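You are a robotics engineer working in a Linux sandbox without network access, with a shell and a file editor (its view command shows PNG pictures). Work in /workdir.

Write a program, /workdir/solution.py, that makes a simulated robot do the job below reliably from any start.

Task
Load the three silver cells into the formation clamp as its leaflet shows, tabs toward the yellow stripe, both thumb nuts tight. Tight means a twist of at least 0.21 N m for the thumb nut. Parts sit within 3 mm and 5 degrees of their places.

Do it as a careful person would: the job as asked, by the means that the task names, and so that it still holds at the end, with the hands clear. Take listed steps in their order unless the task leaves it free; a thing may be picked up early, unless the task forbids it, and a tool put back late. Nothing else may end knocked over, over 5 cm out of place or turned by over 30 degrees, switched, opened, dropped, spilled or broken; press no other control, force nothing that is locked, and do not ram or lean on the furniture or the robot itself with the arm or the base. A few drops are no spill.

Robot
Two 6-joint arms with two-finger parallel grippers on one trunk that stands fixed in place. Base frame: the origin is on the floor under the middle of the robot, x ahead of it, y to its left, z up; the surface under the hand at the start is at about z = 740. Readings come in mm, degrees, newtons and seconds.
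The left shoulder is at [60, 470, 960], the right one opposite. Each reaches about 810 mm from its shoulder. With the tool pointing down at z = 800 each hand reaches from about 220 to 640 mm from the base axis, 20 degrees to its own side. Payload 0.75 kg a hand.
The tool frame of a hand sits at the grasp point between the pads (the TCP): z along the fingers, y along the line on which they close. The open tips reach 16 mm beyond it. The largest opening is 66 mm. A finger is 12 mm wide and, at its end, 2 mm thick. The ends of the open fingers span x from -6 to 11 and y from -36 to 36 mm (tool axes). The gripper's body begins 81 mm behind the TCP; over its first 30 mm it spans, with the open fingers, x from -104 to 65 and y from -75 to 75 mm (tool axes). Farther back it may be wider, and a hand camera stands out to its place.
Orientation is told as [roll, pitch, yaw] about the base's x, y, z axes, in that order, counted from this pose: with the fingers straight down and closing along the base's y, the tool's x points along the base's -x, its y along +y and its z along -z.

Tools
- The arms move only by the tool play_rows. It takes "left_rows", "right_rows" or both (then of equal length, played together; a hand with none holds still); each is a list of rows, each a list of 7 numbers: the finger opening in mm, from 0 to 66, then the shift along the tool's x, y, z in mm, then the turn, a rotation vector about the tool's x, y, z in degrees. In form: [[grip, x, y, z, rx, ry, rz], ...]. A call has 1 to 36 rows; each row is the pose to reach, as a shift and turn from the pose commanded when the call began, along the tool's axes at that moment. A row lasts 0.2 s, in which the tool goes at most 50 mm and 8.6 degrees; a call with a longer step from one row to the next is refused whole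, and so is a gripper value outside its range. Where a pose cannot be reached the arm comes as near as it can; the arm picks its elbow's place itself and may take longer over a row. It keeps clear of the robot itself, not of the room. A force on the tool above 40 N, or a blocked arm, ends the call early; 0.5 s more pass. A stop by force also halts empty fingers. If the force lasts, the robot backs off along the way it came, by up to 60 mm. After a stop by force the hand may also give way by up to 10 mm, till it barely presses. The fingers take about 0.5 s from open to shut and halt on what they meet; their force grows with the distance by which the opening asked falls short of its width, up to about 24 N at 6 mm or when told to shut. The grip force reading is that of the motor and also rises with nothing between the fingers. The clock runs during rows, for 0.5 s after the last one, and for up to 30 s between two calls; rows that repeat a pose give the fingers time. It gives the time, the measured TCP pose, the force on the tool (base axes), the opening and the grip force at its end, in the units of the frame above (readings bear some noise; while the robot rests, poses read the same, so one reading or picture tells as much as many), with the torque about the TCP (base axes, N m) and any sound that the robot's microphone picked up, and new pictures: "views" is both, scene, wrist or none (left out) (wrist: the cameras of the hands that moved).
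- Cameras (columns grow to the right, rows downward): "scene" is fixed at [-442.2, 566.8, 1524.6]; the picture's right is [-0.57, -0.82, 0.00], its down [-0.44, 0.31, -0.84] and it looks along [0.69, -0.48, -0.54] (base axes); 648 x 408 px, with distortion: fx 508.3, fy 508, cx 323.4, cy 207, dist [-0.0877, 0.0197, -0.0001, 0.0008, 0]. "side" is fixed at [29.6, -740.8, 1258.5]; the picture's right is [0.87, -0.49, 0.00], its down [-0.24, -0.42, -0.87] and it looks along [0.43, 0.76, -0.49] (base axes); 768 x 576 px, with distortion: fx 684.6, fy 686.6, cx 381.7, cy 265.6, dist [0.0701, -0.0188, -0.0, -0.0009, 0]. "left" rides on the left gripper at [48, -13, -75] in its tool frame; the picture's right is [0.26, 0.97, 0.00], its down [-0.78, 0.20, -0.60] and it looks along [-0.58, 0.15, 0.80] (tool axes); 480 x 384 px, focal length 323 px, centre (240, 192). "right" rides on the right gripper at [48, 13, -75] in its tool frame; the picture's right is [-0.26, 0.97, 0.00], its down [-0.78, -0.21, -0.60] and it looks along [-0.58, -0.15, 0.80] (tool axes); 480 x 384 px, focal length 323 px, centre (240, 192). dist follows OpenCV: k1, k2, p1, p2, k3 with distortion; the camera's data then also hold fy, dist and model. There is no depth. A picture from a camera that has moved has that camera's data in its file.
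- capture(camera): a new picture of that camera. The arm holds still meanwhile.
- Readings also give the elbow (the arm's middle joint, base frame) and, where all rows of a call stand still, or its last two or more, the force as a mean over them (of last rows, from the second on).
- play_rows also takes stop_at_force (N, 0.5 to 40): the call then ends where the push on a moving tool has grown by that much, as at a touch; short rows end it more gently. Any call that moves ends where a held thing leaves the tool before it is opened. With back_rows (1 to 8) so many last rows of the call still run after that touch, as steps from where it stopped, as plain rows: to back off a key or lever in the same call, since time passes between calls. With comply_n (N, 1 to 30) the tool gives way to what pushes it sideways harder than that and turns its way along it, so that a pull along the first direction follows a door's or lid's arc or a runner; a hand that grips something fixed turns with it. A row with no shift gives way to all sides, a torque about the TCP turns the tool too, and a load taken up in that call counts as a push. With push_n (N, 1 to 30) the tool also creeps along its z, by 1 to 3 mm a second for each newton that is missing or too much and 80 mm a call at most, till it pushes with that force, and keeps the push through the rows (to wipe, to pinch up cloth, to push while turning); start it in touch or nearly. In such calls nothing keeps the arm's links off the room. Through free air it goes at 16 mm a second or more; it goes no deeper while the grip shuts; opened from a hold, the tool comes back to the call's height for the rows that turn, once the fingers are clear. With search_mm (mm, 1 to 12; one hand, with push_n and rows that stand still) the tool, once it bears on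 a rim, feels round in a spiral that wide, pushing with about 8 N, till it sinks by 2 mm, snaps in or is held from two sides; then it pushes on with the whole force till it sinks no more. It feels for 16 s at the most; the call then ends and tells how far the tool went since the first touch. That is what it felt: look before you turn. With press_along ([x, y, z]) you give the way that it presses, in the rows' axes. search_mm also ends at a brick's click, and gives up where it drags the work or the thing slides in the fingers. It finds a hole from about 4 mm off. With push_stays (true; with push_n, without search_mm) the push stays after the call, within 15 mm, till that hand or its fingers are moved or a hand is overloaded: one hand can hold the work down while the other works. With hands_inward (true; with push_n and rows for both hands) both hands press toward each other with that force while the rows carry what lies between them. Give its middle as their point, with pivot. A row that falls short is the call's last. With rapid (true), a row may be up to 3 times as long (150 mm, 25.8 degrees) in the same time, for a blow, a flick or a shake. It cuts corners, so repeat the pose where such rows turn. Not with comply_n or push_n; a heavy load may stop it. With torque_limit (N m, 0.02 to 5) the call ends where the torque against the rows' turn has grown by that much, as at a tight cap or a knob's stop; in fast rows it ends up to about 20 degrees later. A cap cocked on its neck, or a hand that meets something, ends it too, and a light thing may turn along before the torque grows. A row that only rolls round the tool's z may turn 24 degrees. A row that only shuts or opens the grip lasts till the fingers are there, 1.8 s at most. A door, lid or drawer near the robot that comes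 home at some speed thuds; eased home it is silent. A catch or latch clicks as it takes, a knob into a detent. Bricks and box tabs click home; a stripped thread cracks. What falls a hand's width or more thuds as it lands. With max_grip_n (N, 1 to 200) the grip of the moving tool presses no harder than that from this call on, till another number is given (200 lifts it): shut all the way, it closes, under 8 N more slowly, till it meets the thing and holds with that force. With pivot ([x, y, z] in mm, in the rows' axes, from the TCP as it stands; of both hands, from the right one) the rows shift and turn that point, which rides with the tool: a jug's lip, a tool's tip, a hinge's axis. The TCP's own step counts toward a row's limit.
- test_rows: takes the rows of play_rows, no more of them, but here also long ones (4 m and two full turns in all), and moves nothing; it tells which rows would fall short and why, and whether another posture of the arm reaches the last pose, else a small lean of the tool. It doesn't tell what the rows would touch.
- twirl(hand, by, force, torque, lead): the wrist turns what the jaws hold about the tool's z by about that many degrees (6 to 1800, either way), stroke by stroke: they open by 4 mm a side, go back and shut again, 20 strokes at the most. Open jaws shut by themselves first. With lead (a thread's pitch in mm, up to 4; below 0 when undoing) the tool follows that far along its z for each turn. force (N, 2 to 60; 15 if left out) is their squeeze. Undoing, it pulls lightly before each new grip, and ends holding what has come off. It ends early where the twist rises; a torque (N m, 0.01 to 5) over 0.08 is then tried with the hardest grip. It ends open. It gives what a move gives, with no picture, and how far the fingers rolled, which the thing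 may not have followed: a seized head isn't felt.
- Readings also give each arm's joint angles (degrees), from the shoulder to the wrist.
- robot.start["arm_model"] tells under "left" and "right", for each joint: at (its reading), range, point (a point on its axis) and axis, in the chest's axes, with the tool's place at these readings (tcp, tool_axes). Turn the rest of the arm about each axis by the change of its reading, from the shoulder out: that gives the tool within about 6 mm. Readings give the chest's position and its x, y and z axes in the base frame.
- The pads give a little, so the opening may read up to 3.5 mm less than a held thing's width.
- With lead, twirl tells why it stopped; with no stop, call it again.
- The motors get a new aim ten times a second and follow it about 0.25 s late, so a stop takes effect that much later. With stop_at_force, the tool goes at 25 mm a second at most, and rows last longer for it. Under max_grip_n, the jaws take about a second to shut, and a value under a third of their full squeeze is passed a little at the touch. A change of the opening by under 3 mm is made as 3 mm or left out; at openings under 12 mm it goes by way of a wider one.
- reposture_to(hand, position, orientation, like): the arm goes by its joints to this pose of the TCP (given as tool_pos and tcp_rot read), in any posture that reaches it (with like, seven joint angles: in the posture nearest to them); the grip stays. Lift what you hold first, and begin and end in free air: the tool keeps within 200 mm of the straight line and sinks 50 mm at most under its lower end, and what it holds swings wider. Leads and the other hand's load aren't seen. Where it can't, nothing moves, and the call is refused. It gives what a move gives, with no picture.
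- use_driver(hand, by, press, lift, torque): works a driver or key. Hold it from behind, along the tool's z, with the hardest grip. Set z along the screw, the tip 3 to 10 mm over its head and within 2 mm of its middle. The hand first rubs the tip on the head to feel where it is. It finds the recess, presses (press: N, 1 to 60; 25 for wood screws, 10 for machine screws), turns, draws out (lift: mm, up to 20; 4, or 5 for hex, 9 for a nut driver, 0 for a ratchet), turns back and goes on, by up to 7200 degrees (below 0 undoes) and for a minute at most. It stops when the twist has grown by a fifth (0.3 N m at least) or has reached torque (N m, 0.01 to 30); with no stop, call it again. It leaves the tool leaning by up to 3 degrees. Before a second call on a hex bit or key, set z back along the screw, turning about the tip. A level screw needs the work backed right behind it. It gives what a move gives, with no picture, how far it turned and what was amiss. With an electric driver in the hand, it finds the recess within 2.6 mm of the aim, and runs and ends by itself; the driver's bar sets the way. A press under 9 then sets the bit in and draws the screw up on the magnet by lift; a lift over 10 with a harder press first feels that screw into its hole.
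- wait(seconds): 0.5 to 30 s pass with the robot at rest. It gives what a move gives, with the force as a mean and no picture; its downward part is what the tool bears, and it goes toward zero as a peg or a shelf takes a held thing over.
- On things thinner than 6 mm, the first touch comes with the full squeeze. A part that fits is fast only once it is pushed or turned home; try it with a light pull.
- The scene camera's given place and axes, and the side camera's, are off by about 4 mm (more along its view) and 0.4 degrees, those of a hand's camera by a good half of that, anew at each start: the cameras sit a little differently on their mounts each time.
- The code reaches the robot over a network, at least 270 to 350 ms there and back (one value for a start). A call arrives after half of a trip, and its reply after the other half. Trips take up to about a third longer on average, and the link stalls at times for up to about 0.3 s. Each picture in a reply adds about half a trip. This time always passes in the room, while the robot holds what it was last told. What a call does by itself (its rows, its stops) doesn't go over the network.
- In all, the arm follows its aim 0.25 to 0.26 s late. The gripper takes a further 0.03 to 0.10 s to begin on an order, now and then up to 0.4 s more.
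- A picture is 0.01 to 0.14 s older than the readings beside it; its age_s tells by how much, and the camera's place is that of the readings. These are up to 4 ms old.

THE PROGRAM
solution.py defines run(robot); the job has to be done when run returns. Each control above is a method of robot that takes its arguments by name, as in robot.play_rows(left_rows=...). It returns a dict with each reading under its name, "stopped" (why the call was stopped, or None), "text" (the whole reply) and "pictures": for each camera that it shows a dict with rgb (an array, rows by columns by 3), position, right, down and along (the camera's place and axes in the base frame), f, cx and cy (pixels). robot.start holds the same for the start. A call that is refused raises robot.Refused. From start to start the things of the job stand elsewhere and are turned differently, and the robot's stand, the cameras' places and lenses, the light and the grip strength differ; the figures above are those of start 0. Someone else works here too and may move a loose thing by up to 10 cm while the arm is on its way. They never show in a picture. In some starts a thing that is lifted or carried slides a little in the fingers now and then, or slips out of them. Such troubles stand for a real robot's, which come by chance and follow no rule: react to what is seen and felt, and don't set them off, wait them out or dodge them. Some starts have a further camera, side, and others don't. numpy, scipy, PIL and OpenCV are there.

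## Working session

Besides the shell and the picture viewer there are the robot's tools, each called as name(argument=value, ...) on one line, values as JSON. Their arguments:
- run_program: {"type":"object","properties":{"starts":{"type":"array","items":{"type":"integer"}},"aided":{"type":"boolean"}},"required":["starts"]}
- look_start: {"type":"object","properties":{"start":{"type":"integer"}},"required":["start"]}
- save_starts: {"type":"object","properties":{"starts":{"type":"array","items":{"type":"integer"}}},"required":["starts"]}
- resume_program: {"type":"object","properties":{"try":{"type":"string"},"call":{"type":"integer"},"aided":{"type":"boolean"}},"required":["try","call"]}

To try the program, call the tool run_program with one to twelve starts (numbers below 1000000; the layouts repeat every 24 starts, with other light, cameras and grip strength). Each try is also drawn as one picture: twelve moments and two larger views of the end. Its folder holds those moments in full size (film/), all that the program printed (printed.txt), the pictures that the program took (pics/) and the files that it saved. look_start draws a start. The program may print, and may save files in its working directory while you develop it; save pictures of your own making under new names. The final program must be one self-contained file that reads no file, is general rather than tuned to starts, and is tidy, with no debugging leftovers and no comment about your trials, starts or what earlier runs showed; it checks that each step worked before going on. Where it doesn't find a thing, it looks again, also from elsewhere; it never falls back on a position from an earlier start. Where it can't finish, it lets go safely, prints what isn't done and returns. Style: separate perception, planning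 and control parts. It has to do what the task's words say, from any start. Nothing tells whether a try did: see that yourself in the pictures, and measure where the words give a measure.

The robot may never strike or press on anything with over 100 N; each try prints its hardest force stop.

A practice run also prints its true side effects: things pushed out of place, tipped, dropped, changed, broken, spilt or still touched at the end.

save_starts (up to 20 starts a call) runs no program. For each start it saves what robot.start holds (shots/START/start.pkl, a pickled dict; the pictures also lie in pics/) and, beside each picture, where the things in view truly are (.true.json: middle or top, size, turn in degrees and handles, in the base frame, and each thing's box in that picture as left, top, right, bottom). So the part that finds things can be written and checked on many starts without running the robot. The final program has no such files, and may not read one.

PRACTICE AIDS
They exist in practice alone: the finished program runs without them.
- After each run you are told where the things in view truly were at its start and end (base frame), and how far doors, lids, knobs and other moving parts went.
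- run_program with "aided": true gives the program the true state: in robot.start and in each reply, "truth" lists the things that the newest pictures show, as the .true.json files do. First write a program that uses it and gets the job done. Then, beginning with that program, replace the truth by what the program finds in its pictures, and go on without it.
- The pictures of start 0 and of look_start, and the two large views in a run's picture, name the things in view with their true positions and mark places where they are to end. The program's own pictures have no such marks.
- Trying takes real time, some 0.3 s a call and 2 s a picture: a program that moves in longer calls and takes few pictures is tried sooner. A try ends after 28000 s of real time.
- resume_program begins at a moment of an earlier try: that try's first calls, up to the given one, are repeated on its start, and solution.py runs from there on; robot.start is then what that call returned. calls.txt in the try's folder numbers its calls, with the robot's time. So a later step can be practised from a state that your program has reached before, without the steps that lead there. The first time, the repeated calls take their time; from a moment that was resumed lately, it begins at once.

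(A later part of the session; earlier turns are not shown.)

```bash
cd /workdir; cat src/a_geometry.py src/b_models.py
```

```text
from dataclasses import dataclass
from itertools import product

import cv2
import numpy as np
from scipy.spatial.transform import Rotation

# ======================================================================
# Geometry (millimetres; poses are 4 x 4 matrices)
# ======================================================================

X_AXIS, Y_AXIS, UP = np.eye(3)
FINGERS_DOWN = np.diag([-1.0, 1.0, -1.0])
TURNED_OVER = np.diag([-1.0, 1.0, -1.0, 1.0])


def pose(position=(0, 0, 0), axes=np.eye(3)):
    out = np.zeros(np.broadcast_shapes(np.shape(position)[:-1], np.shape(axes)[:-2]) + (4, 4))
    out[..., :3, :3], out[..., :3, 3], out[..., 3, 3] = axes, position, 1
    return out


def inverse(frame):
    return np.linalg.inv(frame)


def apply(frame, points):
    return np.asarray(points, float) @ frame[:3, :3].T + frame[:3, 3]


def unit(vector):
    vector = np.asarray(vector, float)
    return vector / (np.linalg.norm(vector, axis=-1, keepdims=True) + 1e-12)


def rotation(vector):
    """Rotation matrices of rotation vectors in radians."""
    matrices = Rotation.from_rotvec(np.array(vector, float).reshape(-1, 3)).as_matrix()
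    return matrices.reshape(np.shape(vector)[:-1] + (3, 3))


def rotation_vector(matrix):
    return Rotation.from_matrix(matrix).as_rotvec()


def turn(axis, degrees):
    return rotation(unit(axis) * np.radians(degrees)[..., None])


def orthonormal(matrix):
    left, _, right = np.linalg.svd(matrix)
    return left @ right


def swing(source, target):
    """Smallest rotation that takes one direction to another."""
    axis = np.cross(source, target)
    return rotation(unit(axis) * np.arctan2(np.linalg.norm(axis), np.dot(source, target)))


def angle_between(first, second):
    return np.degrees(np.arccos(np.clip(np.dot(unit(first), unit(second)), -1, 1)))


def flat_pose(x, y, z, yaw=0.0):
    return pose((x, y, z), turn(UP, yaw))


def yaw_of(frame):
    return np.degrees(np.arctan2(frame[1, 0] - frame[0, 1], frame[0, 0] + frame[1, 1]))


def tilt_of(frame):
    return angle_between(frame[:3, 2], UP)


def upside_down(frame):
    return tilt_of(frame) > 125


def raised(frame, height):
    return pose((0, 0, height)) @ frame


def nudged(frame, step):
    """The frame shifted by step[:3] and turned about its origin by step[3:], in outer axes."""
    return pose(frame[:3, 3] + step[:3], rotation(step[3:]) @ frame[:3, :3])


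def difference(frame, reference):
    """The step for which nudged(reference, step) is the frame."""
    return np.r_[frame[:3, 3] - reference[:3, 3],
                 rotation_vector(frame[:3, :3] @ reference[:3, :3].T)]


def gap(frame, reference):
    """Distance in mm and angle in degrees between two frames."""
    step = difference(frame, reference)
    return np.linalg.norm(step[:3]), np.degrees(np.linalg.norm(step[3:]))


def shortened(vector, length):
    return vector * min(1.0, length / (np.linalg.norm(vector) + 1e-9))


def information(shift, degrees):
    """Inverse covariance of a pose from its spreads along and about the three axes."""
    spread = np.r_[np.broadcast_to(shift, 3), np.radians(np.broadcast_to(degrees, 3))]
    return np.diag(1 / spread ** 2)


# ======================================================================
# Shapes of the kit. A part's frame is the one it has in the clamp: x away
# from the stripe, y along the posts' line, the origin under its middle.
# ======================================================================


def rectangle(x0, x1, y0, y1):
    return np.array([(x0, y0), (x1, y0), (x1, y1), (x0, y1)], float)


def circle(x, y, radius, corners=32):
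    angles = np.arange(corners) * 2 * np.pi / corners
    return np.c_[x + radius * np.cos(angles), y + radius * np.sin(angles)]


def rounded(corners, radius):
    """A right-angled outline with its corners rounded."""
    corners, out = np.array(corners, float), []
    for before, here, after in zip(np.roll(corners, 1, 0), corners, np.roll(corners, -1, 0)):
        back, ahead = unit(before - here), unit(after - here)
        out += [here + radius * (back * (1 - np.sin(a)) + ahead * (1 - np.cos(a)))
                for a in np.linspace(0, np.pi / 2, 4)]
    return np.array(out)


def along_outline(outline, spacing):
    """Evenly spaced points of a closed outline, with the normals to their right."""
    steps = np.roll(outline, -1, 0) - outline
    ends = np.cumsum(np.linalg.norm(steps, axis=1))
    count = max(12, int(ends[-1] / spacing))
    marks = (np.arange(count) + 0.5) * ends[-1] / count
    side = np.searchsorted(ends, marks)
    heading = unit(steps[side])
    points = np.roll(outline, -1, 0)[side] - heading * (ends[side] - marks)[:, None]
    return points, np.c_[heading[:, 1], -heading[:, 0]]


class Prism:
    """An anticlockwise outline, with holes, between two heights.

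    edges says what the camera can follow: "silhouette", "top" (the upper rim alone),
    "flanks" (the two sides of a cylinder), "round" (silhouette and flanks) or "none".
    """

    def __init__(self, outline, low, high, paint=None, edges="silhouette", holes=(), spacing=2.5):
        self.outline, self.holes = np.array(outline, float), list(holes)
        self.low, self.high, self.paint, self.edges = low, high, paint, edges
        rings = [along_outline(self.outline, spacing)]
        rings += [along_outline(hole[::-1], 1.5) for hole in self.holes]
        self.rim, self.normals = (np.vstack(column) for column in zip(*rings))
        self.corner = self.outline.min(0) - 2
        size = np.ptp(self.outline, axis=0) + 4
        self.grain = max(0.25, size.max() / 700)
        self.plan = np.zeros((size / self.grain).astype(int)[::-1] + 1, np.uint8)
        for ring, value in [(self.outline, 1)] + [(hole, 0) for hole in self.holes]:
            cells = np.round((ring - self.corner) / self.grain * 16).astype(np.int32)
            cv2.fillPoly(self.plan, [cells], value, shift=4)
        self.depth = (cv2.distanceTransform(self.plan, cv2.DIST_L2, 5)
                      - cv2.distanceTransform(1 - self.plan, cv2.DIST_L2, 5)) * self.grain

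    def depth_at(self, points):
        """How far inside the outline the points lie in plan; below zero outside it."""
        cells = (points[..., :2] - self.corner) / self.grain
        inside = np.clip(cells, 0, np.array(self.plan.shape[::-1]) - 1)
        index = np.round(inside).astype(int)
        return (self.depth[index[..., 1], index[..., 0]]
                - np.linalg.norm(cells - inside, axis=-1) * self.grain)

    def distance(self, points):
        """Distance of points from the solid; below zero inside it."""
        beside = -self.depth_at(points)
        beyond = np.maximum(self.low - points[..., 2], points[..., 2] - self.high)
        return (np.hypot(np.maximum(beside, 0), np.maximum(beyond, 0))
                + np.minimum(np.maximum(beside, beyond), 0))

    def hides(self, eye, points, margin):
        """Which points the solid, widened by the margin, hides from the eye."""
        rays = points - eye
        rays[np.abs(rays) < 1e-6] = 1e-6
        lower = np.r_[self.outline.min(0) - max(margin, 0), self.low + 0.2]
        upper = np.r_[self.outline.max(0) + max(margin, 0), self.high - 0.2]
        first, second = (lower - eye) / rays, (upper - eye) / rays
        enter = np.maximum(np.minimum(first, second).max(1), 0)
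        leave = np.minimum(np.maximum(first, second).min(1), 1)
        hit = enter < leave
        if hit.any():
            stations = enter[hit, None] + (leave - enter)[hit, None] * np.linspace(0, 1, 7)
            hit[hit] = (self.depth_at(eye + stations[..., None] * rays[hit, None]) > -margin).any(1)
        return hit

    def visible_edges(self, eye):
        """Points, tangents and outward directions of the edges that show from the eye."""
        pieces = [np.zeros((3, 0, 3))]
        if self.edges in ("silhouette", "top", "round"):
            near, far = self.high, self.low
            if eye[2] < (self.low + self.high) / 2:
                near, far = far, near
            facing = ((eye[:2] - self.rim) * self.normals).sum(1) > 0
            facing &= self.edges != "top"
            outward = np.c_[self.normals, np.zeros(len(self.rim))]
            pieces.append([np.c_[self.rim, np.where(facing, far, near)],
                           np.cross(UP, outward), outward])
        if self.edges in ("flanks", "round"):
            middle = self.outline.mean(0)
            radius = np.linalg.norm(self.outline[0] - middle)
            toward = eye[:2] - middle
            spread = np.arccos(min(1.0, radius / (np.linalg.norm(toward) + 1e-9)))
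            heights = np.arange(self.low + 1, self.high - 0.5, 2.0)
            for side in (-spread, spread) if spread > 0.6 else ():
                angle = np.arctan2(toward[1], toward[0]) + side
                outward = np.tile([np.cos(angle), np.sin(angle), 0], (len(heights), 1))
                pieces.append([np.c_[middle + radius * outward[:, :2], heights],
                               np.tile(UP, (len(heights), 1)), outward])
        return np.concatenate(pieces, axis=1)


# The kit's frame lies on top of the kit board, between the posts of the clamp as laid out.
BOARD_HEIGHT = 748.0
TABLE_LEVEL = -8.0
BASE_TOP = 15.0
STUB_FOOT = 90.0
POST_TOP = 104.0
THREAD_START = 99.0
PITCH = 1.25
POSTS_Y = (-70.0, 70.0)
WAIST_Y = -12.0

BOARD = Prism(rectangle(-190, 150, -320, 320), TABLE_LEVEL, 0, "board", spacing=6)
BASE = Prism(rectangle(-62, 34, -95, 95), 0, BASE_TOP, "steel", "top")
STRIPE = Prism(rectangle(-61, -52, -90, 90), BASE_TOP, BASE_TOP + 0.01, "stripe", "top")
POSTS = [Prism(circle(0, y, radius), low, high, None, "flanks")
         for y in POSTS_Y for radius, low, high in ((3.5, BASE_TOP, STUB_FOOT), (4, STUB_FOOT, POST_TOP - 1))]
RESTS = [Prism(rectangle(x - 20, x + 20, y - 3, y + 3), 0, 8, None, "none")
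         for x in (-120, -12, 96) for y in (-213, -137)]

BORES = [circle(0, y, 4.5) for y in POSTS_Y]
TRAY_OUTLINE = rounded([
    (-16, -86), (16, -86), (16, -57), (26, -57), (26, -27), (16.5, -27), (16.5, 3), (26, 3),
    (26, 57), (16, 57), (16, 86), (-16, 86), (-16, 57), (-50, 57), (-50, 3), (-16.5, 3),
    (-16.5, -27), (-26, -27), (-26, -57), (-16, -57)], 3)
FENCES = [(-13, 13, -53, -50), (-37, 13, 50, 53), (-22, -19, -47, -31), (19, 22, -47, -31),
          (19, 22, 25, 46), (-39, -26, 7, 10), (-47, -44, 28, 35)]
CELL_OUTLINE = rounded([(-18, -49), (18, -49), (18, 49), (-43, 49), (-43, 11), (-18, 11)], 1.5)

SHAPES = {
    "board": [BOARD] + RESTS,
    "base": [BASE, STRIPE] + POSTS,
    "carrier": [Prism(TRAY_OUTLINE, 0, 8, "orange", holes=BORES)]
    + [Prism(rectangle(*fence), 8, 11, None, "none") for fence in FENCES],
    "cell": [Prism(CELL_OUTLINE, 1.8, 2.8, "steel", spacing=2)]
    + [Prism(rectangle(-56, -43, y - 3.5, y + 3.5), 1.7, 2.3, None, "none") for y in (20, 41.5)],
    "plate": [Prism(TRAY_OUTLINE, 0, 8, "blue", "top", holes=BORES)],
    "spring": [Prism(circle(0, 0, 8.9), 1, 24, "yellow", spacing=1.2),
               Prism(circle(0, 0, 8.6), 1, 24, "yellow", "flanks")],
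    "bar": [Prism(rectangle(-12, 12, -86, 86), 0, 8, "black", holes=BORES)],
    "nut": [Prism(circle(0, 0, 15), 5, 14, "yellow", "round", spacing=1.2),
            Prism(circle(0, 0, 8), 0, 5, "yellow", "round", spacing=1.5)],
}
# A nut's knurl mirrors its surroundings, so close fits go by its matt top instead.
FACES = {"nut": Prism(circle(0, 0, 14.4, 64), 13, 14, None, "top", holes=[circle(0, 0, 4.4)], spacing=1.2)}


@dataclass(frozen=True)
class Grip:
    """Where a part can be pinched: across that width, along x at yaw 90 and along y at yaw 0."""
    point: tuple
    width: float
    yaw: float = 90
    cost: float = 0
    final: bool = True


@dataclass(frozen=True)
class Kind:
    """How many there are of a part, and how it is held: depth is from grip point to finger tips."""
    count: int
    height: float
    span: float
    grips: tuple
    depth: float = 3.5
    squeeze: float = 200
    round: bool = False

    @property
    def middle(self):
        return self.height / 2 * UP


TRAY_GRIPS = (Grip((0, WAIST_Y, 4.5), 33), Grip((-37, 30, 4.5), 54, 0, cost=1.5),
              Grip((0, -72, 4.5), 32, cost=10, final=False), Grip((0, 72, 4.5), 32, cost=10, final=False))
KINDS = {
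    "carrier": Kind(3, 8, 70, TRAY_GRIPS),
    "cell": Kind(3, 4, 45, (Grip((0, WAIST_Y, 2), 36), Grip((-31, 30, 2), 38, 0, 3, False)), squeeze=12),
    "plate": Kind(1, 8, 70, TRAY_GRIPS),
    "spring": Kind(2, 25, 0, (Grip((0, 0, 14), 17.5),), depth=5, round=True),
    "bar": Kind(1, 8, 70, (Grip((0, 0, 4.5), 24), Grip((0, -20, 4.5), 24, cost=2), Grip((0, 20, 4.5), 24, cost=2))),
    "nut": Kind(2, 14, 0, (Grip((0, 0, 9.5), 30),), depth=5, round=True),
}


def surface_points(solids, spacing):
    """Points spread over the solids' faces."""
    out = []
    for solid in solids:
        low, high = solid.outline.min(0), solid.outline.max(0)
        grid = np.mgrid[low[0]:high[0]:spacing, low[1]:high[1]:spacing].reshape(2, -1).T
        grid = grid[solid.depth_at(grid) > 0.5]
        rim = along_outline(solid.outline, spacing)[0]
        out += [np.insert(grid, 2, z, 1) for z in (solid.low, solid.high)]
        for z in np.linspace(solid.low, solid.high, 2 + int((solid.high - solid.low) / spacing)):
            out.append(np.insert(rim, 2, z, 1))
    return np.vstack(out)


def thinned(points, count):
    return points[::max(1, len(points) // count)]


SKINS = {kind: surface_points(solids, 1.3) for kind, solids in SHAPES.items()}


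@dataclass(eq=False)
class Thing:
    """A rigid thing, where it is believed to be, and how firmly (None: for certain)."""
    kind: str
    pose: np.ndarray
    firmness: np.ndarray = None
    placed: bool = False
    wound: float = 0.0
    expected: int = 0
    matched: int = 0

    @property
    def solids(self):
        return SHAPES[self.kind]

    @property
    def agreement(self):
        return self.matched / max(self.expected, 1)


# The hand, in tool axes. Across a finger, y is counted outward from its pad.
FULL_OPENING = 66.0
PINCH = np.array([3.5, 0.0, 16.1])
FINGER_SECTIONS = np.array([  # z, x from, x to, y from, y to
    (-81, -20.0, 20.0, 4.0, 29.0), (-58, -27.4, 27.0, 7.1, 29.0), (-46, -23.2, 27.0, 6.0, 25.0),
    (-36, -19.7, 18.3, 5.0, 25.5), (-20, -14.1, 15.6, 3.4, 18.3), (16.1, -1.4, 8.4, 0.0, 2.3)])
FINGER_EDGES = np.array([[(-19.4, 4.9, -35), (-1.4, 0, 16.1)], [(-1.4, 0, 16.1), (8.4, 0, 16.1)],
                         [(8.4, 2.3, 16.1), (11.6, 9.3, 0)]])
HAND_BOXES = np.array([  # lower and upper corners
    [(-22, -75, -110), (22, 75, -80)], [(20, -25, -97), (65, 25, -72)],
    [(-104, -24, -140), (-54, 24, -92)], [(-60, -24, -140), (0, 24, -110)],
    [(-30, -35, -230), (30, 35, -105)]], float)


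def finger_corners(opening, side):
    """The four corners of each section of one finger."""
    return np.array([[(x, side * (opening / 2 + y), z) for x in (x0, x1) for y in (y0, y1)]
                     for z, x0, x1, y0, y1 in FINGER_SECTIONS])


class Relief:
    """The height of the work area, cell by cell."""
    GRAIN = 2.0
    CORNER = np.array([-360.0, -700.0])
    SIZE = np.array([400, 700])

    def __init__(self, things, ground=TABLE_LEVEL):
        self.heights = np.zeros(self.SIZE, np.float32) + ground
        for thing in things:
            points = apply(thing.pose, SKINS[thing.kind])
            np.maximum.at(self.heights, self.cells(points), points[:, 2])
        self.spread = {0: self.heights}

    @classmethod
    def grid(cls, height):
        """The middles of all cells, at one height."""
        cells = np.indices(cls.SIZE).transpose(1, 2, 0)
        return np.insert(cls.CORNER + (cells + 0.5) * cls.GRAIN, 2, height, 2)

    def cells(self, points):
        cells = np.clip(((points[..., :2] - self.CORNER) / self.GRAIN).astype(int), 0, self.SIZE - 1)
        return cells[..., 0], cells[..., 1]

    def under(self, points, radius=0):
        """The greatest height within that radius of each point."""
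        if radius not in self.spread:
            width = 2 * round(radius / self.GRAIN) + 1
            disc = cv2.getStructuringElement(cv2.MORPH_ELLIPSE, (width, width))
            self.spread[radius] = cv2.dilate(self.heights, disc)
        return self.spread[radius][self.cells(points)]

    def laid(self, kind, frame):
        """The pose in which a part, let down from that pose without turning, bears on something."""
        points = apply(frame, SKINS[kind])
        return raised(frame, np.percentile(self.under(points) - points[:, 2], 97))

    def settled(self, kind, frame):
        """The pose in which a part, let down from that pose and free to tip, lies lowest."""
        middle = apply(frame, KINDS[kind].middle)
        tips = rotation(np.radians(np.mgrid[-48:49:4, -48:49:4, 0:1].reshape(3, -1).T))
        points = (apply(frame, thinned(SKINS[kind], 1500)) - middle) @ tips.transpose(0, 2, 1)
        heights = (self.under(points + middle) - points[..., 2]).max(1)
        best = heights.argmin()
        return pose((*middle[:2], heights[best]), tips[best]) @ pose(-middle) @ frame
```

```bash
cd /workdir; cat src/c_vision.py src/c_xsearch.py
```

```text
# ======================================================================
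# Perception: pictures, edges and pose fits
# ======================================================================

EDGE_TRUST = {None: 0.5, "steel": 0.5}
MODEL_ERROR = 0.3


def ramp(values, zero, one):
    return np.clip((values - zero) / (one - zero), 0, 1)


def widened(mask, radius):
    disc = cv2.getStructuringElement(cv2.MORPH_ELLIPSE, (2 * radius + 1,) * 2)
    return cv2.dilate(mask.astype(np.uint8), disc) > 0


def sample(image, places):
    places = places.astype(np.float32)
    return cv2.remap(image.astype(np.float32, copy=False), places[..., 0], places[..., 1],
                     cv2.INTER_LINEAR, borderMode=cv2.BORDER_REPLICATE)


class View:
    """One picture of a hand camera, with its colours told relative to the kit board's."""

    def __init__(self, picture, camera, board_colour, covered):
        self.rgb = picture["rgb"].astype(np.float32)
        self.focal = picture["f"]
        self.centre = np.array([picture["cx"], picture["cy"]]) - 0.5
        self.camera, self.covered = camera, covered
        logs = np.log(cv2.GaussianBlur(self.rgb, (0, 0), 0.7) + 6) - np.log(board_colour + 6)
        self.red, self.blue = logs[..., 0] - logs[..., 1], logs[..., 2] - logs[..., 1]
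        self.light = logs.max(2)
        self.paints = {}

    def paint(self, name):
        """For each pixel, how well it agrees with a paint: 0 or less for no, 1 or more for yes."""
        if name not in self.paints:
            self.paints[name] = self.match_paint(name).astype(np.float32)
        return self.paints[name]

    def match_paint(self, name):
        red, blue, light = self.red, self.blue, self.light
        lit = ramp(light, -2.0, -1.5)
        if name == "orange":
            return ramp(red, 0.08, 0.36) * ramp(blue + 1.6 * red, -0.25, 0.0)
        if name == "blue":
            return ramp(blue - red, 0.85, 1.15) * lit
        if name == "yellow":
            return ramp(blue, -0.15, -0.6) * ramp(blue + 1.6 * red, 0.0, -0.25)
        if name == "stripe":
            return ramp(blue, -0.08, -0.33) * ramp(blue + 1.6 * red, 0.05, -0.15)
        if name == "black":
            return np.clip(0.3 - light, 0, 2.5) / 0.9 * ramp(np.hypot(red, blue), 0.5, 0.3) - 0.7
        warmth = cv2.GaussianBlur(red - blue, (0, 0), 0.8)
        if name == "steel":
            return np.clip(0.05 - warmth, 0, 0.2) / 0.09 * ramp(warmth, -0.45, -0.3) * lit - 0.85
        return ramp(warmth, -0.55, -0.15) * ramp(warmth, 0.5, 0.25) * lit

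    def project(self, points):
        local = apply(inverse(self.camera), points)
        return local[..., :2] / np.maximum(local[..., 2:], 1.0) * self.focal + self.centre

    def rays(self, pixels):
        slopes = (pixels - self.centre) / self.focal
        return np.concatenate([slopes, np.ones_like(slopes[..., :1])], -1) @ self.camera[:3, :3].T

    def on_plane(self, pixels, height):
        rays, eye = self.rays(pixels), self.camera[:3, 3]
        return eye + rays * (height - eye[2]) / np.minimum(rays[..., 2:], -0.05)

    def shows(self, pixels, border=3):
        """Which pixels lie in the picture and clear of the fingers."""
        size = np.array(self.covered.shape[::-1])
        index = np.clip(np.round(pixels), 0, size - 1).astype(int)
        inside = ((pixels >= border) & (pixels <= size - 1 - border)).all(-1)
        return inside & ~self.covered[index[..., 1], index[..., 0]]

    def silhouette(self, things):
        """The pixels that the things take up, the kit board aside."""
        mask = np.zeros(self.covered.shape, np.uint8)
        for thing in things:
            for solid in thing.solids:
                if solid is BOARD:
                    continue
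                low, high = (self.project(apply(thing.pose, np.insert(solid.outline, 2, z, 1)))
                             for z in (solid.low, solid.high))
                low, high = (np.clip(16 * ring, -1e5, 1e5).astype(np.int32) for ring in (low, high))
                sides = np.stack([low, high, np.roll(high, 1, 0), np.roll(low, 1, 0)], 1)
                for polygon in [low, high, *sides]:
                    cv2.fillPoly(mask, [polygon], 1, shift=4)
        return mask > 0


def hidden(points, eye, things, owner=None):
    """Which points the things hide from the eye; the owner is the thing they lie on."""
    out = np.zeros(len(points), bool)
    for thing in things:
        into = inverse(thing.pose)
        local, local_eye = apply(into, points), apply(into, eye)
        for solid in thing.solids:
            out |= solid.hides(local_eye, local, -0.7 if thing is owner else 0.7)
    return out


def edge_offsets(view, pixels, normals, paint, reach):
    """Where, along each normal, the paint ends (px); NaN where it doesn't within reach."""
    steps = np.arange(-reach - 4, reach + 4.1, 0.5)
    across = np.c_[-normals[:, 1], normals[:, 0]]
    lines = pixels[:, None] + steps[:, None] * normals[:, None]
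    strips = [lines + side * across[:, None] for side in (-1, 0, 1)]
    colours = np.mean([sample(view.rgb, strip) for strip in strips], 0)
    change = np.zeros(lines.shape[:2])
    change[:, 1:-1] = np.linalg.norm(colours[:, 2:] - colours[:, :-2], axis=2)
    if paint:
        match = np.mean([sample(view.paint(paint), strip) for strip in strips], 0)
        total = np.cumsum(match, 1)
        drop = (total[:, 7:-9] - total[:, 2:-14] - total[:, 13:-3] + total[:, 8:-8]) / 5
    else:
        drop = change[:, 8:-8] / 30
    clear = view.shows(lines, 0)
    clear = clear[:, 8:-8] & clear[:, 3:-13] & clear[:, 13:-3]
    merit = np.minimum(drop, 1) * clear * np.exp(-0.5 * (steps[8:-8] / reach) ** 2)
    best, rows = merit.argmax(1), np.arange(len(pixels))
    found = (drop[rows, best] > 0.35) & clear[rows, best]
    near = np.arange(-3, 4)
    window = change[rows[:, None], best[:, None] + 8 + near]
    peak = best + 8 + near[(window * np.exp(-0.5 * (near / 3.0) ** 2)).argmax(1)]
    around = change[rows[:, None], peak[:, None] + np.arange(-2, 3)]
    weights = np.maximum(around - 0.5 * around.max(1, keepdims=True), 1e-6)
    offsets = steps[peak] + 0.5 * (weights @ np.arange(-2, 3)) / weights.sum(1)
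    return np.where(found, offsets, np.nan)


def match_edges(view, thing, scenery, reach):
    """The thing's visible edge points, their normals in the picture and where each was found."""
    eye, rows = view.camera[:3, 3], []
    own_eye = apply(inverse(thing.pose), eye)
    close_fit = thing.kind in FACES and reach <= 5 and unit(own_eye)[2] > 0.35
    for solid in [FACES[thing.kind]] if close_fit else thing.solids:
        if solid.edges == "none":
            continue
        local, tangents, outward = solid.visible_edges(own_eye)
        points = apply(thing.pose, local)
        pixels = view.project(points)
        keep = view.shows(pixels) & (apply(inverse(view.camera), points)[:, 2] > 20)
        if keep.any():
            keep[keep] = ~hidden(points[keep], eye, scenery, thing)
        alike = [other for other in scenery if other is not thing and other.solids[0].paint == solid.paint]
        if keep.any() and solid.paint in ("orange", "yellow"):
            keep[keep] = ~hidden(eye + 4 * (points[keep] - eye), eye, alike)
        if not keep.any():
            continue
        local, pixels = local[keep], pixels[keep]
        heading = view.project(apply(thing.pose, local + tangents[keep])) - pixels
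        normals = unit(np.c_[heading[:, 1], -heading[:, 0]])
        away = view.project(apply(thing.pose, local + outward[keep])) - pixels
        normals *= np.sign((normals * away).sum(1))[:, None]
        offsets = edge_offsets(view, pixels, normals, solid.paint, reach)
        weight = np.clip(np.linalg.norm(heading, axis=1), 0.2, 1.0) * EDGE_TRUST.get(solid.paint, 1)
        targets = (normals * pixels).sum(1) + offsets
        thing.expected += len(local)
        rows.append(np.c_[local, normals, targets, weight][np.isfinite(offsets)])
    return np.vstack(rows) if rows else np.zeros((0, 7))


def edge_equations(view, thing, matches):
    """Misfits in px, and their slopes against a nudge of the thing and of the camera."""
    points, normals = apply(thing.pose, matches[:, :3]), matches[:, 3:5]
    local = apply(inverse(view.camera), points)
    slopes = local[:, :2] / local[:, 2:]
    misfit = (normals * (slopes * view.focal + view.centre)).sum(1) - matches[:, 5]
    pull = np.c_[normals, -(normals * slopes).sum(1)] * view.focal / local[:, 2:]
    pull = pull @ view.camera[:3, :3].T
    by_thing = np.c_[pull, np.cross(points - thing.pose[:3, 3], pull)]
    by_camera = -np.c_[pull, np.cross(points - view.camera[:3, 3], pull)]
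    return misfit, by_thing, by_camera


def fit_poses(views, things, scenery, camera_firmness=None, reaches=(8, 4, 2.5)):
    """Moves the things, as far as their firmness allows, onto the edges in the views.

    With a camera_firmness, the camera of the only view moves too. Returns the covariance of
    the camera's pose followed by those of the things.
    """
    def frames():
        return [views[0].camera] + [thing.pose for thing in things]

    priors = frames()
    firmness = [camera_firmness] + [thing.firmness for thing in things]
    for reach in reaches:
        for thing in things:
            thing.expected = 0
        matches = [(view, n, match_edges(view, thing, scenery, reach))
                   for view in views for n, thing in enumerate(things, 1)]
        for tolerance in (reach, 0.6 * reach, 0.4 * reach):
            normal, gradient = np.zeros((6 * len(priors),) * 2), np.zeros(6 * len(priors))
            for n, (frame, firm) in enumerate(zip(frames(), firmness)):
                block = slice(6 * n, 6 * n + 6)
                normal[block, block] = information(1e-4, 1e-4) if firm is None else firm
                gradient[block] = normal[block, block] @ difference(frame, priors[n])
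            for thing in things:
                thing.matched = 0
            for view, n, match in matches:
                misfit, by_thing, by_camera = edge_equations(view, things[n - 1], match)
                blur = np.hypot(1, MODEL_ERROR * np.linalg.norm(by_thing[:, :3], axis=1))
                weight = match[:, 6] / (blur * (1 + (misfit / (tolerance * blur)) ** 2)) ** 2
                slopes, index = np.c_[by_camera, by_thing], np.r_[0:6, 6 * n:6 * n + 6]
                normal[np.ix_(index, index)] += slopes.T @ (slopes * weight[:, None])
                gradient[index] += slopes.T @ (misfit * weight)
                things[n - 1].matched += int((np.abs(misfit) < 1.25 * blur).sum())
            step = -np.linalg.solve(normal, gradient).reshape(-1, 6)
            if camera_firmness is not None:
                views[0].camera = nudged(views[0].camera, step[0])
            for thing, move in zip(things, step[1:]):
                if thing.firmness is not None:
                    thing.pose = nudged(thing.pose, move)
    covariance = np.linalg.inv(normal)
    return [covariance[n:n + 6, n:n + 6] for n in range(0, len(normal), 6)]


def board_colour(picture):
    """The kit board's colour in a picture that shows much of it."""
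    rgb = cv2.blur(picture["rgb"], (5, 5)).reshape(-1, 3).astype(float)
    logs = np.log(rgb + 6)
    tint = np.c_[logs[:, 0] - logs[:, 1], logs[:, 2] - logs[:, 1]]
    chosen = (np.abs(tint - (0.05, -0.1)).max(1) < 0.2) & (rgb[:, 1] > 70)
    for radius in (0.08, 0.05, 0.03, 0.03):
        if not chosen.any():
            return None
        middle = np.median(tint[chosen], 0)
        chosen = (np.linalg.norm(tint - middle, axis=1) < radius) & (rgb[:, 1] > 70)
    return np.median(rgb[chosen], 0) if chosen.mean() > 0.02 else None


def finger_cover(picture, mount, opening, margin=4):
    """The pixels that the fingers take up."""
    cover = np.zeros(picture["rgb"].shape[:2], np.uint8)
    for side in (-1, 1):
        local = apply(inverse(mount), finger_corners(opening, side)[1:])
        pixels = local[..., :2] / np.maximum(local[..., 2:], 2) * picture["f"]
        pixels += (picture["cx"], picture["cy"])
        for pair in zip(pixels, pixels[1:]):
            cv2.fillConvexPoly(cover, cv2.convexHull(np.vstack(pair).astype(np.int32)), 1)
    return widened(cover, margin)


def mount_from_fingers(shots, mount, colour):
    """The camera's place on the hand, from the fingers' outlines in (picture, opening) pairs."""
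    views = [View(picture, mount, colour, np.zeros(picture["rgb"].shape[:2], bool))
             for picture, _ in shots]
    shift = np.zeros(3)
    for reach in (20, 14, 8, 4, 2.5):
        slopes, misfits = [], []
        for view, (_, opening), side in ((v, s, side) for v, s in zip(views, shots) for side in (-1, 1)):
            view.camera = pose(shift) @ mount
            inside = view.project(np.array([0, side * (opening / 2 + 4), -5]))
            for start, end in (FINGER_EDGES + (0, opening / 2, 0)) * (1, side, 1):
                points = start + np.linspace(0.12, 0.88, 14)[:, None] * (end - start)
                pixels = view.project(points)
                normal = unit((pixels[-1] - pixels[0])[::-1] * (1, -1))
                normals = np.tile(normal * np.sign(normal @ (pixels[0] - inside)), (14, 1))
                offsets = edge_offsets(view, pixels, normals, "black", reach)
                rows = np.c_[points, normals, (normals * pixels).sum(1) + offsets]
                misfit, _, by_camera = edge_equations(view, Thing("", np.eye(4)),
                                                      rows[np.isfinite(offsets)])
                slopes.append(by_camera[:, :3])
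                misfits.append(misfit)
        slopes, misfits, step = np.vstack(slopes), np.hstack(misfits), np.zeros(3)
        for tolerance in (reach, 0.5 * reach, 0.3 * reach):
            weighted = slopes.T / (1 + ((misfits + slopes @ step) / tolerance) ** 2) ** 2
            step = -np.linalg.solve(weighted @ slopes + np.eye(3), weighted @ misfits + shift)
        shift += step
    return pose(shift) @ mount


# ======================================================================
# Perception: finding things whose place is not known
# ======================================================================

FLAT = information((12, 12, 0.3), (0.3, 0.3, 20))
ROUGH = information((12, 12, 4), (0.3, 0.3, 20))
ASKEW = information((12, 12, 1.5), (6, 6, 20))
SEARCH_GRID = Relief.grid(0)[50:290, 110:590]
CLAMP_GRID = Relief.grid(0)[110:250, 260:440]


def plan_evidence(views, paint, grid, known):
    """Seen from above, for or against a paint at each grid point: from -1 to 1, 0 if unseen."""
    total, weights = 0, 1e-12
    for view in views:
        pixels = view.project(grid)
        weight = view.shows(pixels) * (sample(view.silhouette(known), pixels) < 0.5)
        weight = weight / np.sum((grid - view.camera[:3, 3]) ** 2, -1)
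        total = total + weight * (2 * np.clip(sample(view.paint(paint), pixels), 0, 1) - 1)
        weights = weights + weight
    return (total / weights).astype(np.float32)


def stencil(solid, frame, grain):
    """A filter that answers 1 to a solid's outline filled with its paint and ringed by others."""
    reach = int((np.linalg.norm(solid.outline, axis=1).max() + 10) / grain)
    offsets = (np.indices((2 * reach + 1,) * 2).transpose(1, 2, 0) - reach) * grain
    depth = solid.depth_at(offsets @ frame[:2, :2])
    inside, ring = depth > 0, (depth < -2) & (depth > -10)
    return ((inside / inside.sum() - ring / ring.sum()) / 2).astype(np.float32)


def best_outline(views, solids, grid, known, yaws=range(0, 360, 5), attitude=np.eye(4)):
    """The score and flat pose of the best match of some solids' outlines on a grid."""
    grain = grid[1, 0, 0] - grid[0, 0, 0]
    evidence = [plan_evidence(views, solid.paint, grid + solid.high * UP, known) for solid in solids]
    best = (-np.inf, None)
    for yaw in yaws:
        frame = flat_pose(0, 0, 0, yaw) @ attitude
        score = np.mean([cv2.filter2D(plan, -1, stencil(solid, frame, grain), borderType=cv2.BORDER_CONSTANT)
                         for plan, solid in zip(evidence, solids)], 0)
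        if score.max() > best[0]:
            best = score.max(), pose(grid[np.unravel_index(score.argmax(), score.shape)]) @ frame
    return best


def overlap(views, thing, known):
    """How well a part's silhouettes and the patches of its paint there cover each other."""
    common = either = 0
    for view in views:
        shape = view.silhouette([thing])
        clear = widened(shape, 4) & ~view.covered & ~view.silhouette(known)
        painted = widened(view.paint(thing.solids[0].paint) > 0.5, 2)
        painted = ~widened(~painted, 2)
        common += (shape & painted & clear).sum()
        either += ((shape | painted) & clear).sum()
    return common / (either + 30)


def best_fit(views, guesses, known, relief):
    """Of (kind, level pose) guesses, the part that fits the views best, with its score.

    A part is taken to lie level and the right way up unless something else fits clearly better.
    """
    fitted = []
    for kind, frame in guesses:
        thing = Thing(kind, relief.laid(kind, frame), ROUGH)
        fit_poses(views, [thing], known + [thing], reaches=(12, 6))
        level = thing.pose
        odd = 0.04 * (tilt_of(level) > 45 and kind != "spring")
        options = [(relief.laid(kind, level), FLAT, odd)]
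        tipped = relief.settled(kind, level)
        if gap(tipped, level)[1] > 3:
            options.append((tipped, ASKEW, odd + 0.03))
        for start, firmness, handicap in options:
            thing = Thing(kind, start, firmness)
            thing.firmness = np.linalg.inv(fit_poses(views, [thing], known + [thing], reaches=(6, 4, 2.5))[1])
            score = (overlap(views, thing, known) + thing.agreement) / 2 - handicap
            fitted.append((score if thing.agreement > 0.4 else 0, thing))
    return max(fitted, key=lambda pair: pair[0])


def find_flat_part(views, kind, known, relief):
    """A carrier, cell, plate or bar that is not among the known things, or None."""
    attitudes = [np.eye(4)] if kind == "bar" else [np.eye(4), TURNED_OVER]
    for grid in (SEARCH_GRID, CLAMP_GRID + 30 * UP, CLAMP_GRID + 60 * UP):
        matches = [best_outline(views, SHAPES[kind][:1], grid, known, attitude=attitude) for attitude in attitudes]
        guesses = [(kind, frame) for score, frame in matches if score > 0.3]
        score, thing = best_fit(views, guesses, known, relief) if guesses else (0, None)
        if score > 0.5:
            return thing
    return None


def yellow_spots(views, known):
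    """Where yellow patches of the size of a spring or nut lie, the most often seen first."""
    spots = []
    for view in views:
        mask = (view.paint("yellow") > 0.5) & ~view.covered & ~widened(view.silhouette(known), 2)
        _, _, stats, middles = cv2.connectedComponentsWithStats(widened(mask, 1).astype(np.uint8))
        points = view.on_plane(middles, 5)
        areas = stats[:, 4] * np.sum((points - view.camera[:3, 3]) ** 2, 1) / view.focal ** 2
        spots += list(points[(areas > 180) & (areas < 1400) & (BOARD.depth_at(points) > -110)
                             & (points[:, 0] < 205)])
    spots, middles = np.reshape(spots, (-1, 3)), []
    while len(spots):
        near = np.linalg.norm(spots[:, None] - spots, axis=2) < 18
        group = near[near.sum(1).argmax()]
        middles.append(spots[group].mean(0))
        spots = spots[~group]
    return middles


def find_round_part(views, spot, kinds, known, relief):
    """The spring or nut, standing or not, that lies at a spot, with its score."""
    attitudes = {"spring": [(0, 0)] + [(yaw, 90) for yaw in range(0, 180, 45)],
                 "nut": [(0, 0), (0, 180)] + [(yaw, 90) for yaw in range(0, 360, 60)]}
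    guesses = [(kind, flat_pose(*spot, yaw) @ pose(axes=turn(X_AXIS, tilt)) @ pose(-KINDS[kind].middle))
               for kind in kinds for yaw, tilt in attitudes[kind]]
    return best_fit([view for view in views if view.shows(view.project(spot))], guesses, known, relief)


def sight_lines(view, known):
    """For each pixel, 1 if it shows the bare table, the kit board or something known; else 0."""
    pixels = np.indices(view.covered.shape)[::-1].transpose(1, 2, 0)
    ground = view.on_plane(pixels, TABLE_LEVEL)
    depth, tint = BOARD.depth_at(ground), np.dstack([view.red, view.blue])
    clear = (depth > -12) & (np.linalg.norm(tint, axis=2) < 0.2) | widened(view.silhouette(known), 3)
    rim = ~view.covered & (depth < -6) & (depth > -30)
    if rim.sum() > 500:
        clear |= np.linalg.norm(tint - np.median(tint[rim], 0), axis=2) < 0.2
    return ~widened(~clear, 1)


def foreign_heights(views, known):
    """Heights to allow for where no view shows the bare table, and for what overhangs from there."""
    lines = [sight_lines(view, known) for view in views]

    def blocked(height):
        """For each cell at a height, how many views see something foreign that way; 0 if one sees through."""
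        count, free = 0, False
        for view, clear in zip(views, lines):
            pixels = view.project(Relief.grid(height))
            seen = view.shows(pixels)
            count, free = count + seen, free | seen & (sample(clear, pixels) > 0.5)
        return np.where(free, 0, count), free

    grid = Relief.grid(TABLE_LEVEL)
    bare = (BOARD.depth_at(grid) > -6) | (grid[..., 0] < BOARD.outline[:, 0].min()) | blocked(TABLE_LEVEL)[1]
    foreign = widened(~widened(bare, 6), 6)
    inward = cv2.distanceTransform(foreign.astype(np.uint8), cv2.DIST_L2, 5) * Relief.GRAIN
    beyond = grid[..., 0] - BOARD.outline[:, 0].max()
    heights = np.minimum(1.5 * inward, np.where(beyond > 50, 270, 100))
    around = widened(foreign & (beyond < 0), 25)
    for height in range(30, 100, 10):
        hull = around & (blocked(TABLE_LEVEL + height)[0] >= 2)
        heights = np.maximum(heights, (height + 8) * widened(~widened(~hull, 4), 6))
    return TABLE_LEVEL + heights
```

```bash
cd /workdir; cat src/d_calibration.py src/e_scene.py src/f_kinematics.py
```

```text
# ======================================================================
# Perception: where a hand truly is
# ======================================================================


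def tool_reading(reply, side):
    spin = Rotation.from_euler("xyz", reply[side + "_tcp_rot"], degrees=True).as_matrix()
    return pose(reply[side + "_tool_pos"], spin @ FINGERS_DOWN)


def camera_reading(picture):
    axes = np.array([picture["right"], picture["down"], picture["along"]], float).T
    return pose(picture["position"], orthonormal(axes))


class Calibration:
    """Kalman filter that takes an arm's readings to the tool's true pose in the kit's frame.

    The state holds six joint offsets, then nudges of the arm's stand, of the hand on the
    wrist, and a remainder that fades as the hand travels.
    """
    REMAINDER = np.r_[[0.6] * 3, np.radians([0.12] * 3)]
    FADING_LENGTH = 120.0

    def __init__(self, kinematics, mount):
        self.kinematics, self.mount = kinematics, mount
        self.restart(np.eye(4))

    def restart(self, stand):
        """Begins anew from a rough pose of the robot's base in the kit's frame."""
        self.stand, self.state, self.last = stand, np.zeros(24), None
        self.covariance = np.diag(np.r_[
            np.radians([0.7, 0.7, 0.9, 2.5, 2, 3]), [35, 35, 7], np.radians([0.7, 0.7, 4]),
            [1] * 3, np.radians([0.7] * 3), self.REMAINDER] ** 2)

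    def travel(self, reading):
        """Lets the remainder fade over the way since the last reading."""
        if self.last is not None:
            shift, degrees = gap(reading, self.last)
            keep = np.r_[np.ones(18), np.full(6, np.exp(-(shift + 2 * degrees) / self.FADING_LENGTH))]
            self.state *= keep
            self.covariance *= np.outer(keep, keep)
            self.covariance[18:, 18:] += np.diag((1 - keep[18:] ** 2) * self.REMAINDER ** 2)
        self.last = reading

    def base(self, state=None):
        """The robot's base, as this arm has it, in the kit's frame."""
        shoulder = self.kinematics.shoulder
        nudge = (self.state if state is None else state)[6:12]
        return self.stand @ nudged(pose(shoulder), nudge) @ pose(-shoulder)

    def true_tool(self, reading, state=None):
        offsets, _, hand, remainder = (self.state if state is None else state).reshape(4, 6)
        arm = self.kinematics
        joints = arm.joints(reading)
        tool = arm.tool(joints + np.degrees(offsets)) @ inverse(arm.tool(joints)) @ reading
        return nudged(self.base(state) @ tool @ nudged(np.eye(4), hand), remainder)

    def joints_for(self, tools):
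        """The joint readings at which the tool is truly at those poses."""
        offsets, _, hand, _ = self.state.reshape(4, 6)
        bare = inverse(self.base()) @ tools @ inverse(nudged(np.eye(4), hand))
        return self.kinematics.joints(bare) - np.degrees(offsets)

    def predict_camera(self, reading):
        """The camera's pose, that pose's covariance, and its slopes against the state."""
        camera = self.true_tool(reading) @ self.mount
        slopes = np.array([difference(self.true_tool(reading, self.state + step) @ self.mount, camera)
                           for step in 1e-5 * np.eye(24)]).T / 1e-5
        spread = slopes @ self.covariance @ slopes.T + np.linalg.inv(information(0.2, 0.04))
        return camera, spread, slopes

    def correct(self, prediction, camera, covariance):
        """Takes in the camera pose that a picture gave when fitted from that prediction."""
        expected, spread, slopes = prediction
        gain = self.covariance @ slopes.T @ np.linalg.inv(spread)
        self.state += gain @ difference(camera, expected)
        self.covariance -= gain @ (spread - covariance) @ gain.T
        self.covariance = (self.covariance + self.covariance.T) / 2


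# ======================================================================
# Perception: what is where
# ======================================================================


class Scene:
    """The kit board, the clamp's base and the parts found so far, in the kit's frame."""
    UNREST = np.linalg.inv(information((0.3, 0.3, 0.05), (0.03, 0.03, 0.2)))
    IN_HAND = information((3, 0.8, 2.5), (1.5, 6, 1.5))
    ON_BOARD = information((6, 6, 0.1), (0.05, 0.05, 2))

    def __init__(self):
        self.board = Thing("board", np.eye(4))
        self.base = Thing("base", np.eye(4), self.ON_BOARD)
        self.parts, self.last_seen, self.colours = [], [], {}
        self.ground = Relief([self.board]).heights

    @property
    def things(self):
        return [self.board, self.base] + self.parts

    def relief(self, *without):
        return Relief([thing for thing in self.things[1:] if thing not in without], self.ground)

    def missing(self, kind):
        return KINDS[kind].count - sum(part.kind == kind for part in self.parts)

    def loose(self, kind):
        return [part for part in self.parts if part.kind == kind and not part.placed]

    @property
    def incomplete(self):
        return any(self.missing(kind) for kind in KINDS)

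    @property
    def mounted(self):
        return [self.base] + [part for part in self.parts if part.placed]

    @property
    def clamp_lost(self):
        """Whether the last picture should have shown the clamp, and did not."""
        expected, matched = np.sum([(thing.expected, thing.matched) for thing in self.mounted], 0)
        return expected > 60 and matched < 0.15 * expected

    def forget(self, parts):
        self.parts = [part for part in self.parts if part not in parts]
        self.last_seen += [part.pose[:3, 3] * (1, 1, 0) for part in parts]

    def view(self, arm, picture, camera):
        cover = finger_cover(picture, arm.calibration.mount, arm.opening)
        return View(picture, camera, self.colours[arm.side], cover)

    def find_kit(self, arm, picture, colour):
        """Starts an arm's calibration from a picture of the kit; tells if it showed the kit."""
        self.colours[arm.side], calibration = colour, arm.calibration
        view = self.view(arm, picture, arm.reading @ calibration.mount)
        grid = np.insert(np.mgrid[100:900:3, -600:600:3].transpose(1, 2, 0), 2, BOARD_HEIGHT, 2)
        score, frame = best_outline([view], [BASE, STRIPE], grid.astype(float), [])
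        calibration.restart(self.base.pose @ inverse(frame))
        prediction = calibration.predict_camera(arm.reading)
        view.camera, base = prediction[0], Thing("base", self.base.pose)
        covariances = fit_poses([view], [base], [base], np.linalg.inv(prediction[1]), (18, 12, 6, 3))
        if score < 0.25 or base.agreement < 0.6 or base.matched < 150:
            return False
        calibration.correct(prediction, view.camera, 4 * covariances[0])
        self.observe(arm, picture)
        return True

    def find_clamp(self, views):
        """Finds the clamp's base anew by its stripe, and moves what is on it along."""
        loose = [part for part in self.parts if not part.placed]
        yaws = yaw_of(self.base.pose) + np.arange(-45, 46, 3)
        fits = []
        for guess in (self.base.pose, best_outline(views, [STRIPE], SEARCH_GRID, loose, yaws)[1]):
            base, *load = (Thing(thing.kind, guess @ inverse(self.base.pose) @ thing.pose) for thing in self.mounted)
            base.firmness = self.ON_BOARD
            covariance = fit_poses(views, [base], [base] + load + loose, reaches=(12, 6, 3))[1]
            fits.append((base.agreement, base.pose @ inverse(self.base.pose), covariance))
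        _, shift, covariance = max(fits, key=lambda fit: fit[0])
        for thing in self.mounted:
            thing.pose = shift @ thing.pose
        self.base.firmness = np.linalg.inv(covariance + 9 * self.UNREST)

    def follow_held(self, arm, view):
        """Finds how the part in the hand lies in it, and masks it out of the view."""
        part, tool = arm.held, view.camera @ inverse(arm.calibration.mount)
        part.pose = tool @ arm.hold
        lever = np.eye(6)
        lever[:3, 3:] = np.cross(apply(tool, PINCH) - part.pose[:3, 3], np.eye(3))
        lever = np.kron(np.eye(2), tool[:3, :3].T) @ lever
        part.firmness = lever.T @ self.IN_HAND @ lever
        fit_poses([view], [part], self.things, reaches=(14, 7, 4, 2.5))
        arm.hold = inverse(tool) @ part.pose
        view.covered = view.covered | widened(view.silhouette([part]), 3)

    def observe(self, arm, picture):
        """Brings the camera, the arm's calibration and the parts in view into agreement."""
        prediction = arm.calibration.predict_camera(arm.reading)
        camera, spread, _ = prediction
        view = self.view(arm, picture, camera)
        if arm.held is not None:
            self.follow_held(arm, view)
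        doubt = np.degrees(np.sqrt(np.trace(spread[3:, 3:])))
        reaches = (26, 18, 12, 6, 3) if doubt > 0.8 else (10, 5, 2.5)
        resting = [thing for thing in self.things[1:] if thing is not arm.held]
        before = [part.pose for part in resting]
        trusted = resting
        for last in (False, True):
            covariances = fit_poses([view], [self.board] + trusted, [self.board] + resting,
                                    np.linalg.inv(spread), reaches)
            agreeing = [part for part in trusted if part.agreement > 0.4 or part.matched < 4]
            if last or len(agreeing) == len(trusted):
                break
            trusted, view.camera = agreeing, camera
            for part, frame in zip(resting, before):
                part.pose = frame
        for part, covariance in zip(trusted, covariances[2:]):
            if part.matched >= 8:
                part.firmness = np.linalg.inv(covariance + self.UNREST)
        for part in resting:
            if part.placed and (part not in trusted or part.matched < 30):
                part.pose = self.base.pose @ inverse(before[0]) @ part.pose
        arm.calibration.correct(prediction, view.camera, covariances[0])
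        arm.read(arm.reply)
        return view

    def discover(self, views):
        """Looks in the views for the parts that are not known yet."""
        for kind in KINDS:
            while self.missing(kind) and not KINDS[kind].round:
                part = find_flat_part(views, kind, self.things, self.relief())
                if part is None:
                    break
                self.parts.append(part)
        kinds = [kind for kind in KINDS if KINDS[kind].round and self.missing(kind)]
        spots = yellow_spots(views, self.things)[:8] if kinds else []
        found = [find_round_part(views, spot, kinds, self.things, self.relief()) for spot in spots]
        for score, part in sorted(found, key=lambda pair: -pair[0]):
            apart = all(gap(part.pose, other.pose)[0] > 17 for other in self.parts)
            if score > 0.5 and apart and self.missing(part.kind):
                self.parts.append(part)


# ======================================================================
# Planning: the arms' kinematics
# ======================================================================

MOVING_JOINTS = [0, 1, 3, 4, 5, 6]
LEAST_BEND = 6.0


class Kinematics:
    """Forward and inverse kinematics of one arm with a spherical wrist (angles in degrees)."""

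    def __init__(self, start, side):
        model = start["arm_model"][side]
        chest = pose(start["chest position"], orthonormal(np.array(start["chest axes"]).T))
        self.limits = np.array(model["range"], float)[MOVING_JOINTS]
        self.points = apply(chest, np.array(model["point"])[MOVING_JOINTS])
        self.axes = unit(np.array(model["axis"])[MOVING_JOINTS]) @ chest[:3, :3].T
        self.home = chest @ pose(model["tcp"], orthonormal(np.array(model["tool_axes"]).T))
        self.home, self.axes, self.points = self.chain(-np.array(model["at"])[MOVING_JOINTS])
        self.shoulder, elbow, wrist = self.points[[1, 2, 4]]
        self.hand_length = np.linalg.norm(self.home[:3, 3] - wrist)
        self.links = np.linalg.norm([elbow - self.shoulder, wrist - elbow], axis=1)
        self.outward = unit(np.cross(self.axes[1], UP))
        self.slopes = [np.arctan2(link @ UP, link @ self.outward)
                       for link in (elbow - self.shoulder, wrist - elbow)]
        self.limits[2, 0] = max(self.limits[2, 0], np.degrees(self.slopes[1] - self.slopes[0]) + LEAST_BEND)
        roll, bend = self.axes[3], self.axes[4]
        self.wrist_axes = orthonormal(np.array([roll, bend, np.cross(roll, bend)]).T)

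    def chain(self, joints):
        """The tool's pose, and each joint's axis and a point on it."""
        moved, axes, points = np.eye(4), [], []
        for axis, point, spin in zip(self.axes, self.points, turn(self.axes, joints)):
            axes.append(moved[:3, :3] @ axis)
            points.append(apply(moved, point))
            moved = moved @ pose(point - spin @ point, spin)
        return moved @ self.home, np.array(axes), np.array(points)

    def tool(self, joints):
        return self.chain(joints)[0]

    def jacobian(self, joints, offset):
        """Nudge of a frame that rides at that offset from the TCP, for a degree of each joint."""
        tool, axes, points = self.chain(joints)
        return np.radians(np.vstack([np.cross(axes, apply(tool, offset) - points).T, axes.T]))

    def wrist(self, tool):
        return tool[..., :3, 3] - self.hand_length * tool[..., :3, 2]

    def slack(self, joints):
        """How much farther the arm could stretch from these joint angles."""
        bend = np.maximum(np.radians(joints[..., 2]) + self.slopes[0] - self.slopes[1], 0)
        return self.links.sum() * (1 - np.cos(bend / 2))

    def joints(self, tool):
        """Joint angles for poses, elbow up; as stretched as can be where they are too far."""
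        wrist = self.wrist(tool) - self.shoulder
        upper, fore = self.links
        span = np.clip(np.linalg.norm(wrist, axis=-1), 1.0, upper + fore - 1e-3)
        heading = np.arctan2(np.cross(self.outward, wrist) @ self.axes[0], wrist @ self.outward)
        rise = np.arctan2(wrist[..., 2], np.hypot(wrist[..., 0], wrist[..., 1]))
        lift = np.arccos(np.clip((upper ** 2 + span ** 2 - fore ** 2) / (2 * upper * span), -1, 1))
        dip = np.arccos(np.clip((fore ** 2 + span ** 2 - upper ** 2) / (2 * fore * span), -1, 1))
        shoulder, forearm = self.slopes[0] - rise - lift, self.slopes[1] - rise + dip
        undone = (rotation(-forearm[..., None] * self.axes[1])
                  @ rotation(-heading[..., None] * self.axes[0]))
        rest = self.wrist_axes.T @ undone @ tool[..., :3, :3] @ self.home[:3, :3].T @ self.wrist_axes
        sense = np.sign(self.axes[5] @ self.axes[3])
        return np.degrees(np.stack([
            heading, shoulder, forearm - shoulder, np.arctan2(rest[..., 1, 0], -rest[..., 2, 0]),
            np.arccos(np.clip(rest[..., 0, 0], -1, 1)),
            sense * np.arctan2(rest[..., 0, 1], rest[..., 0, 2])], -1))
```

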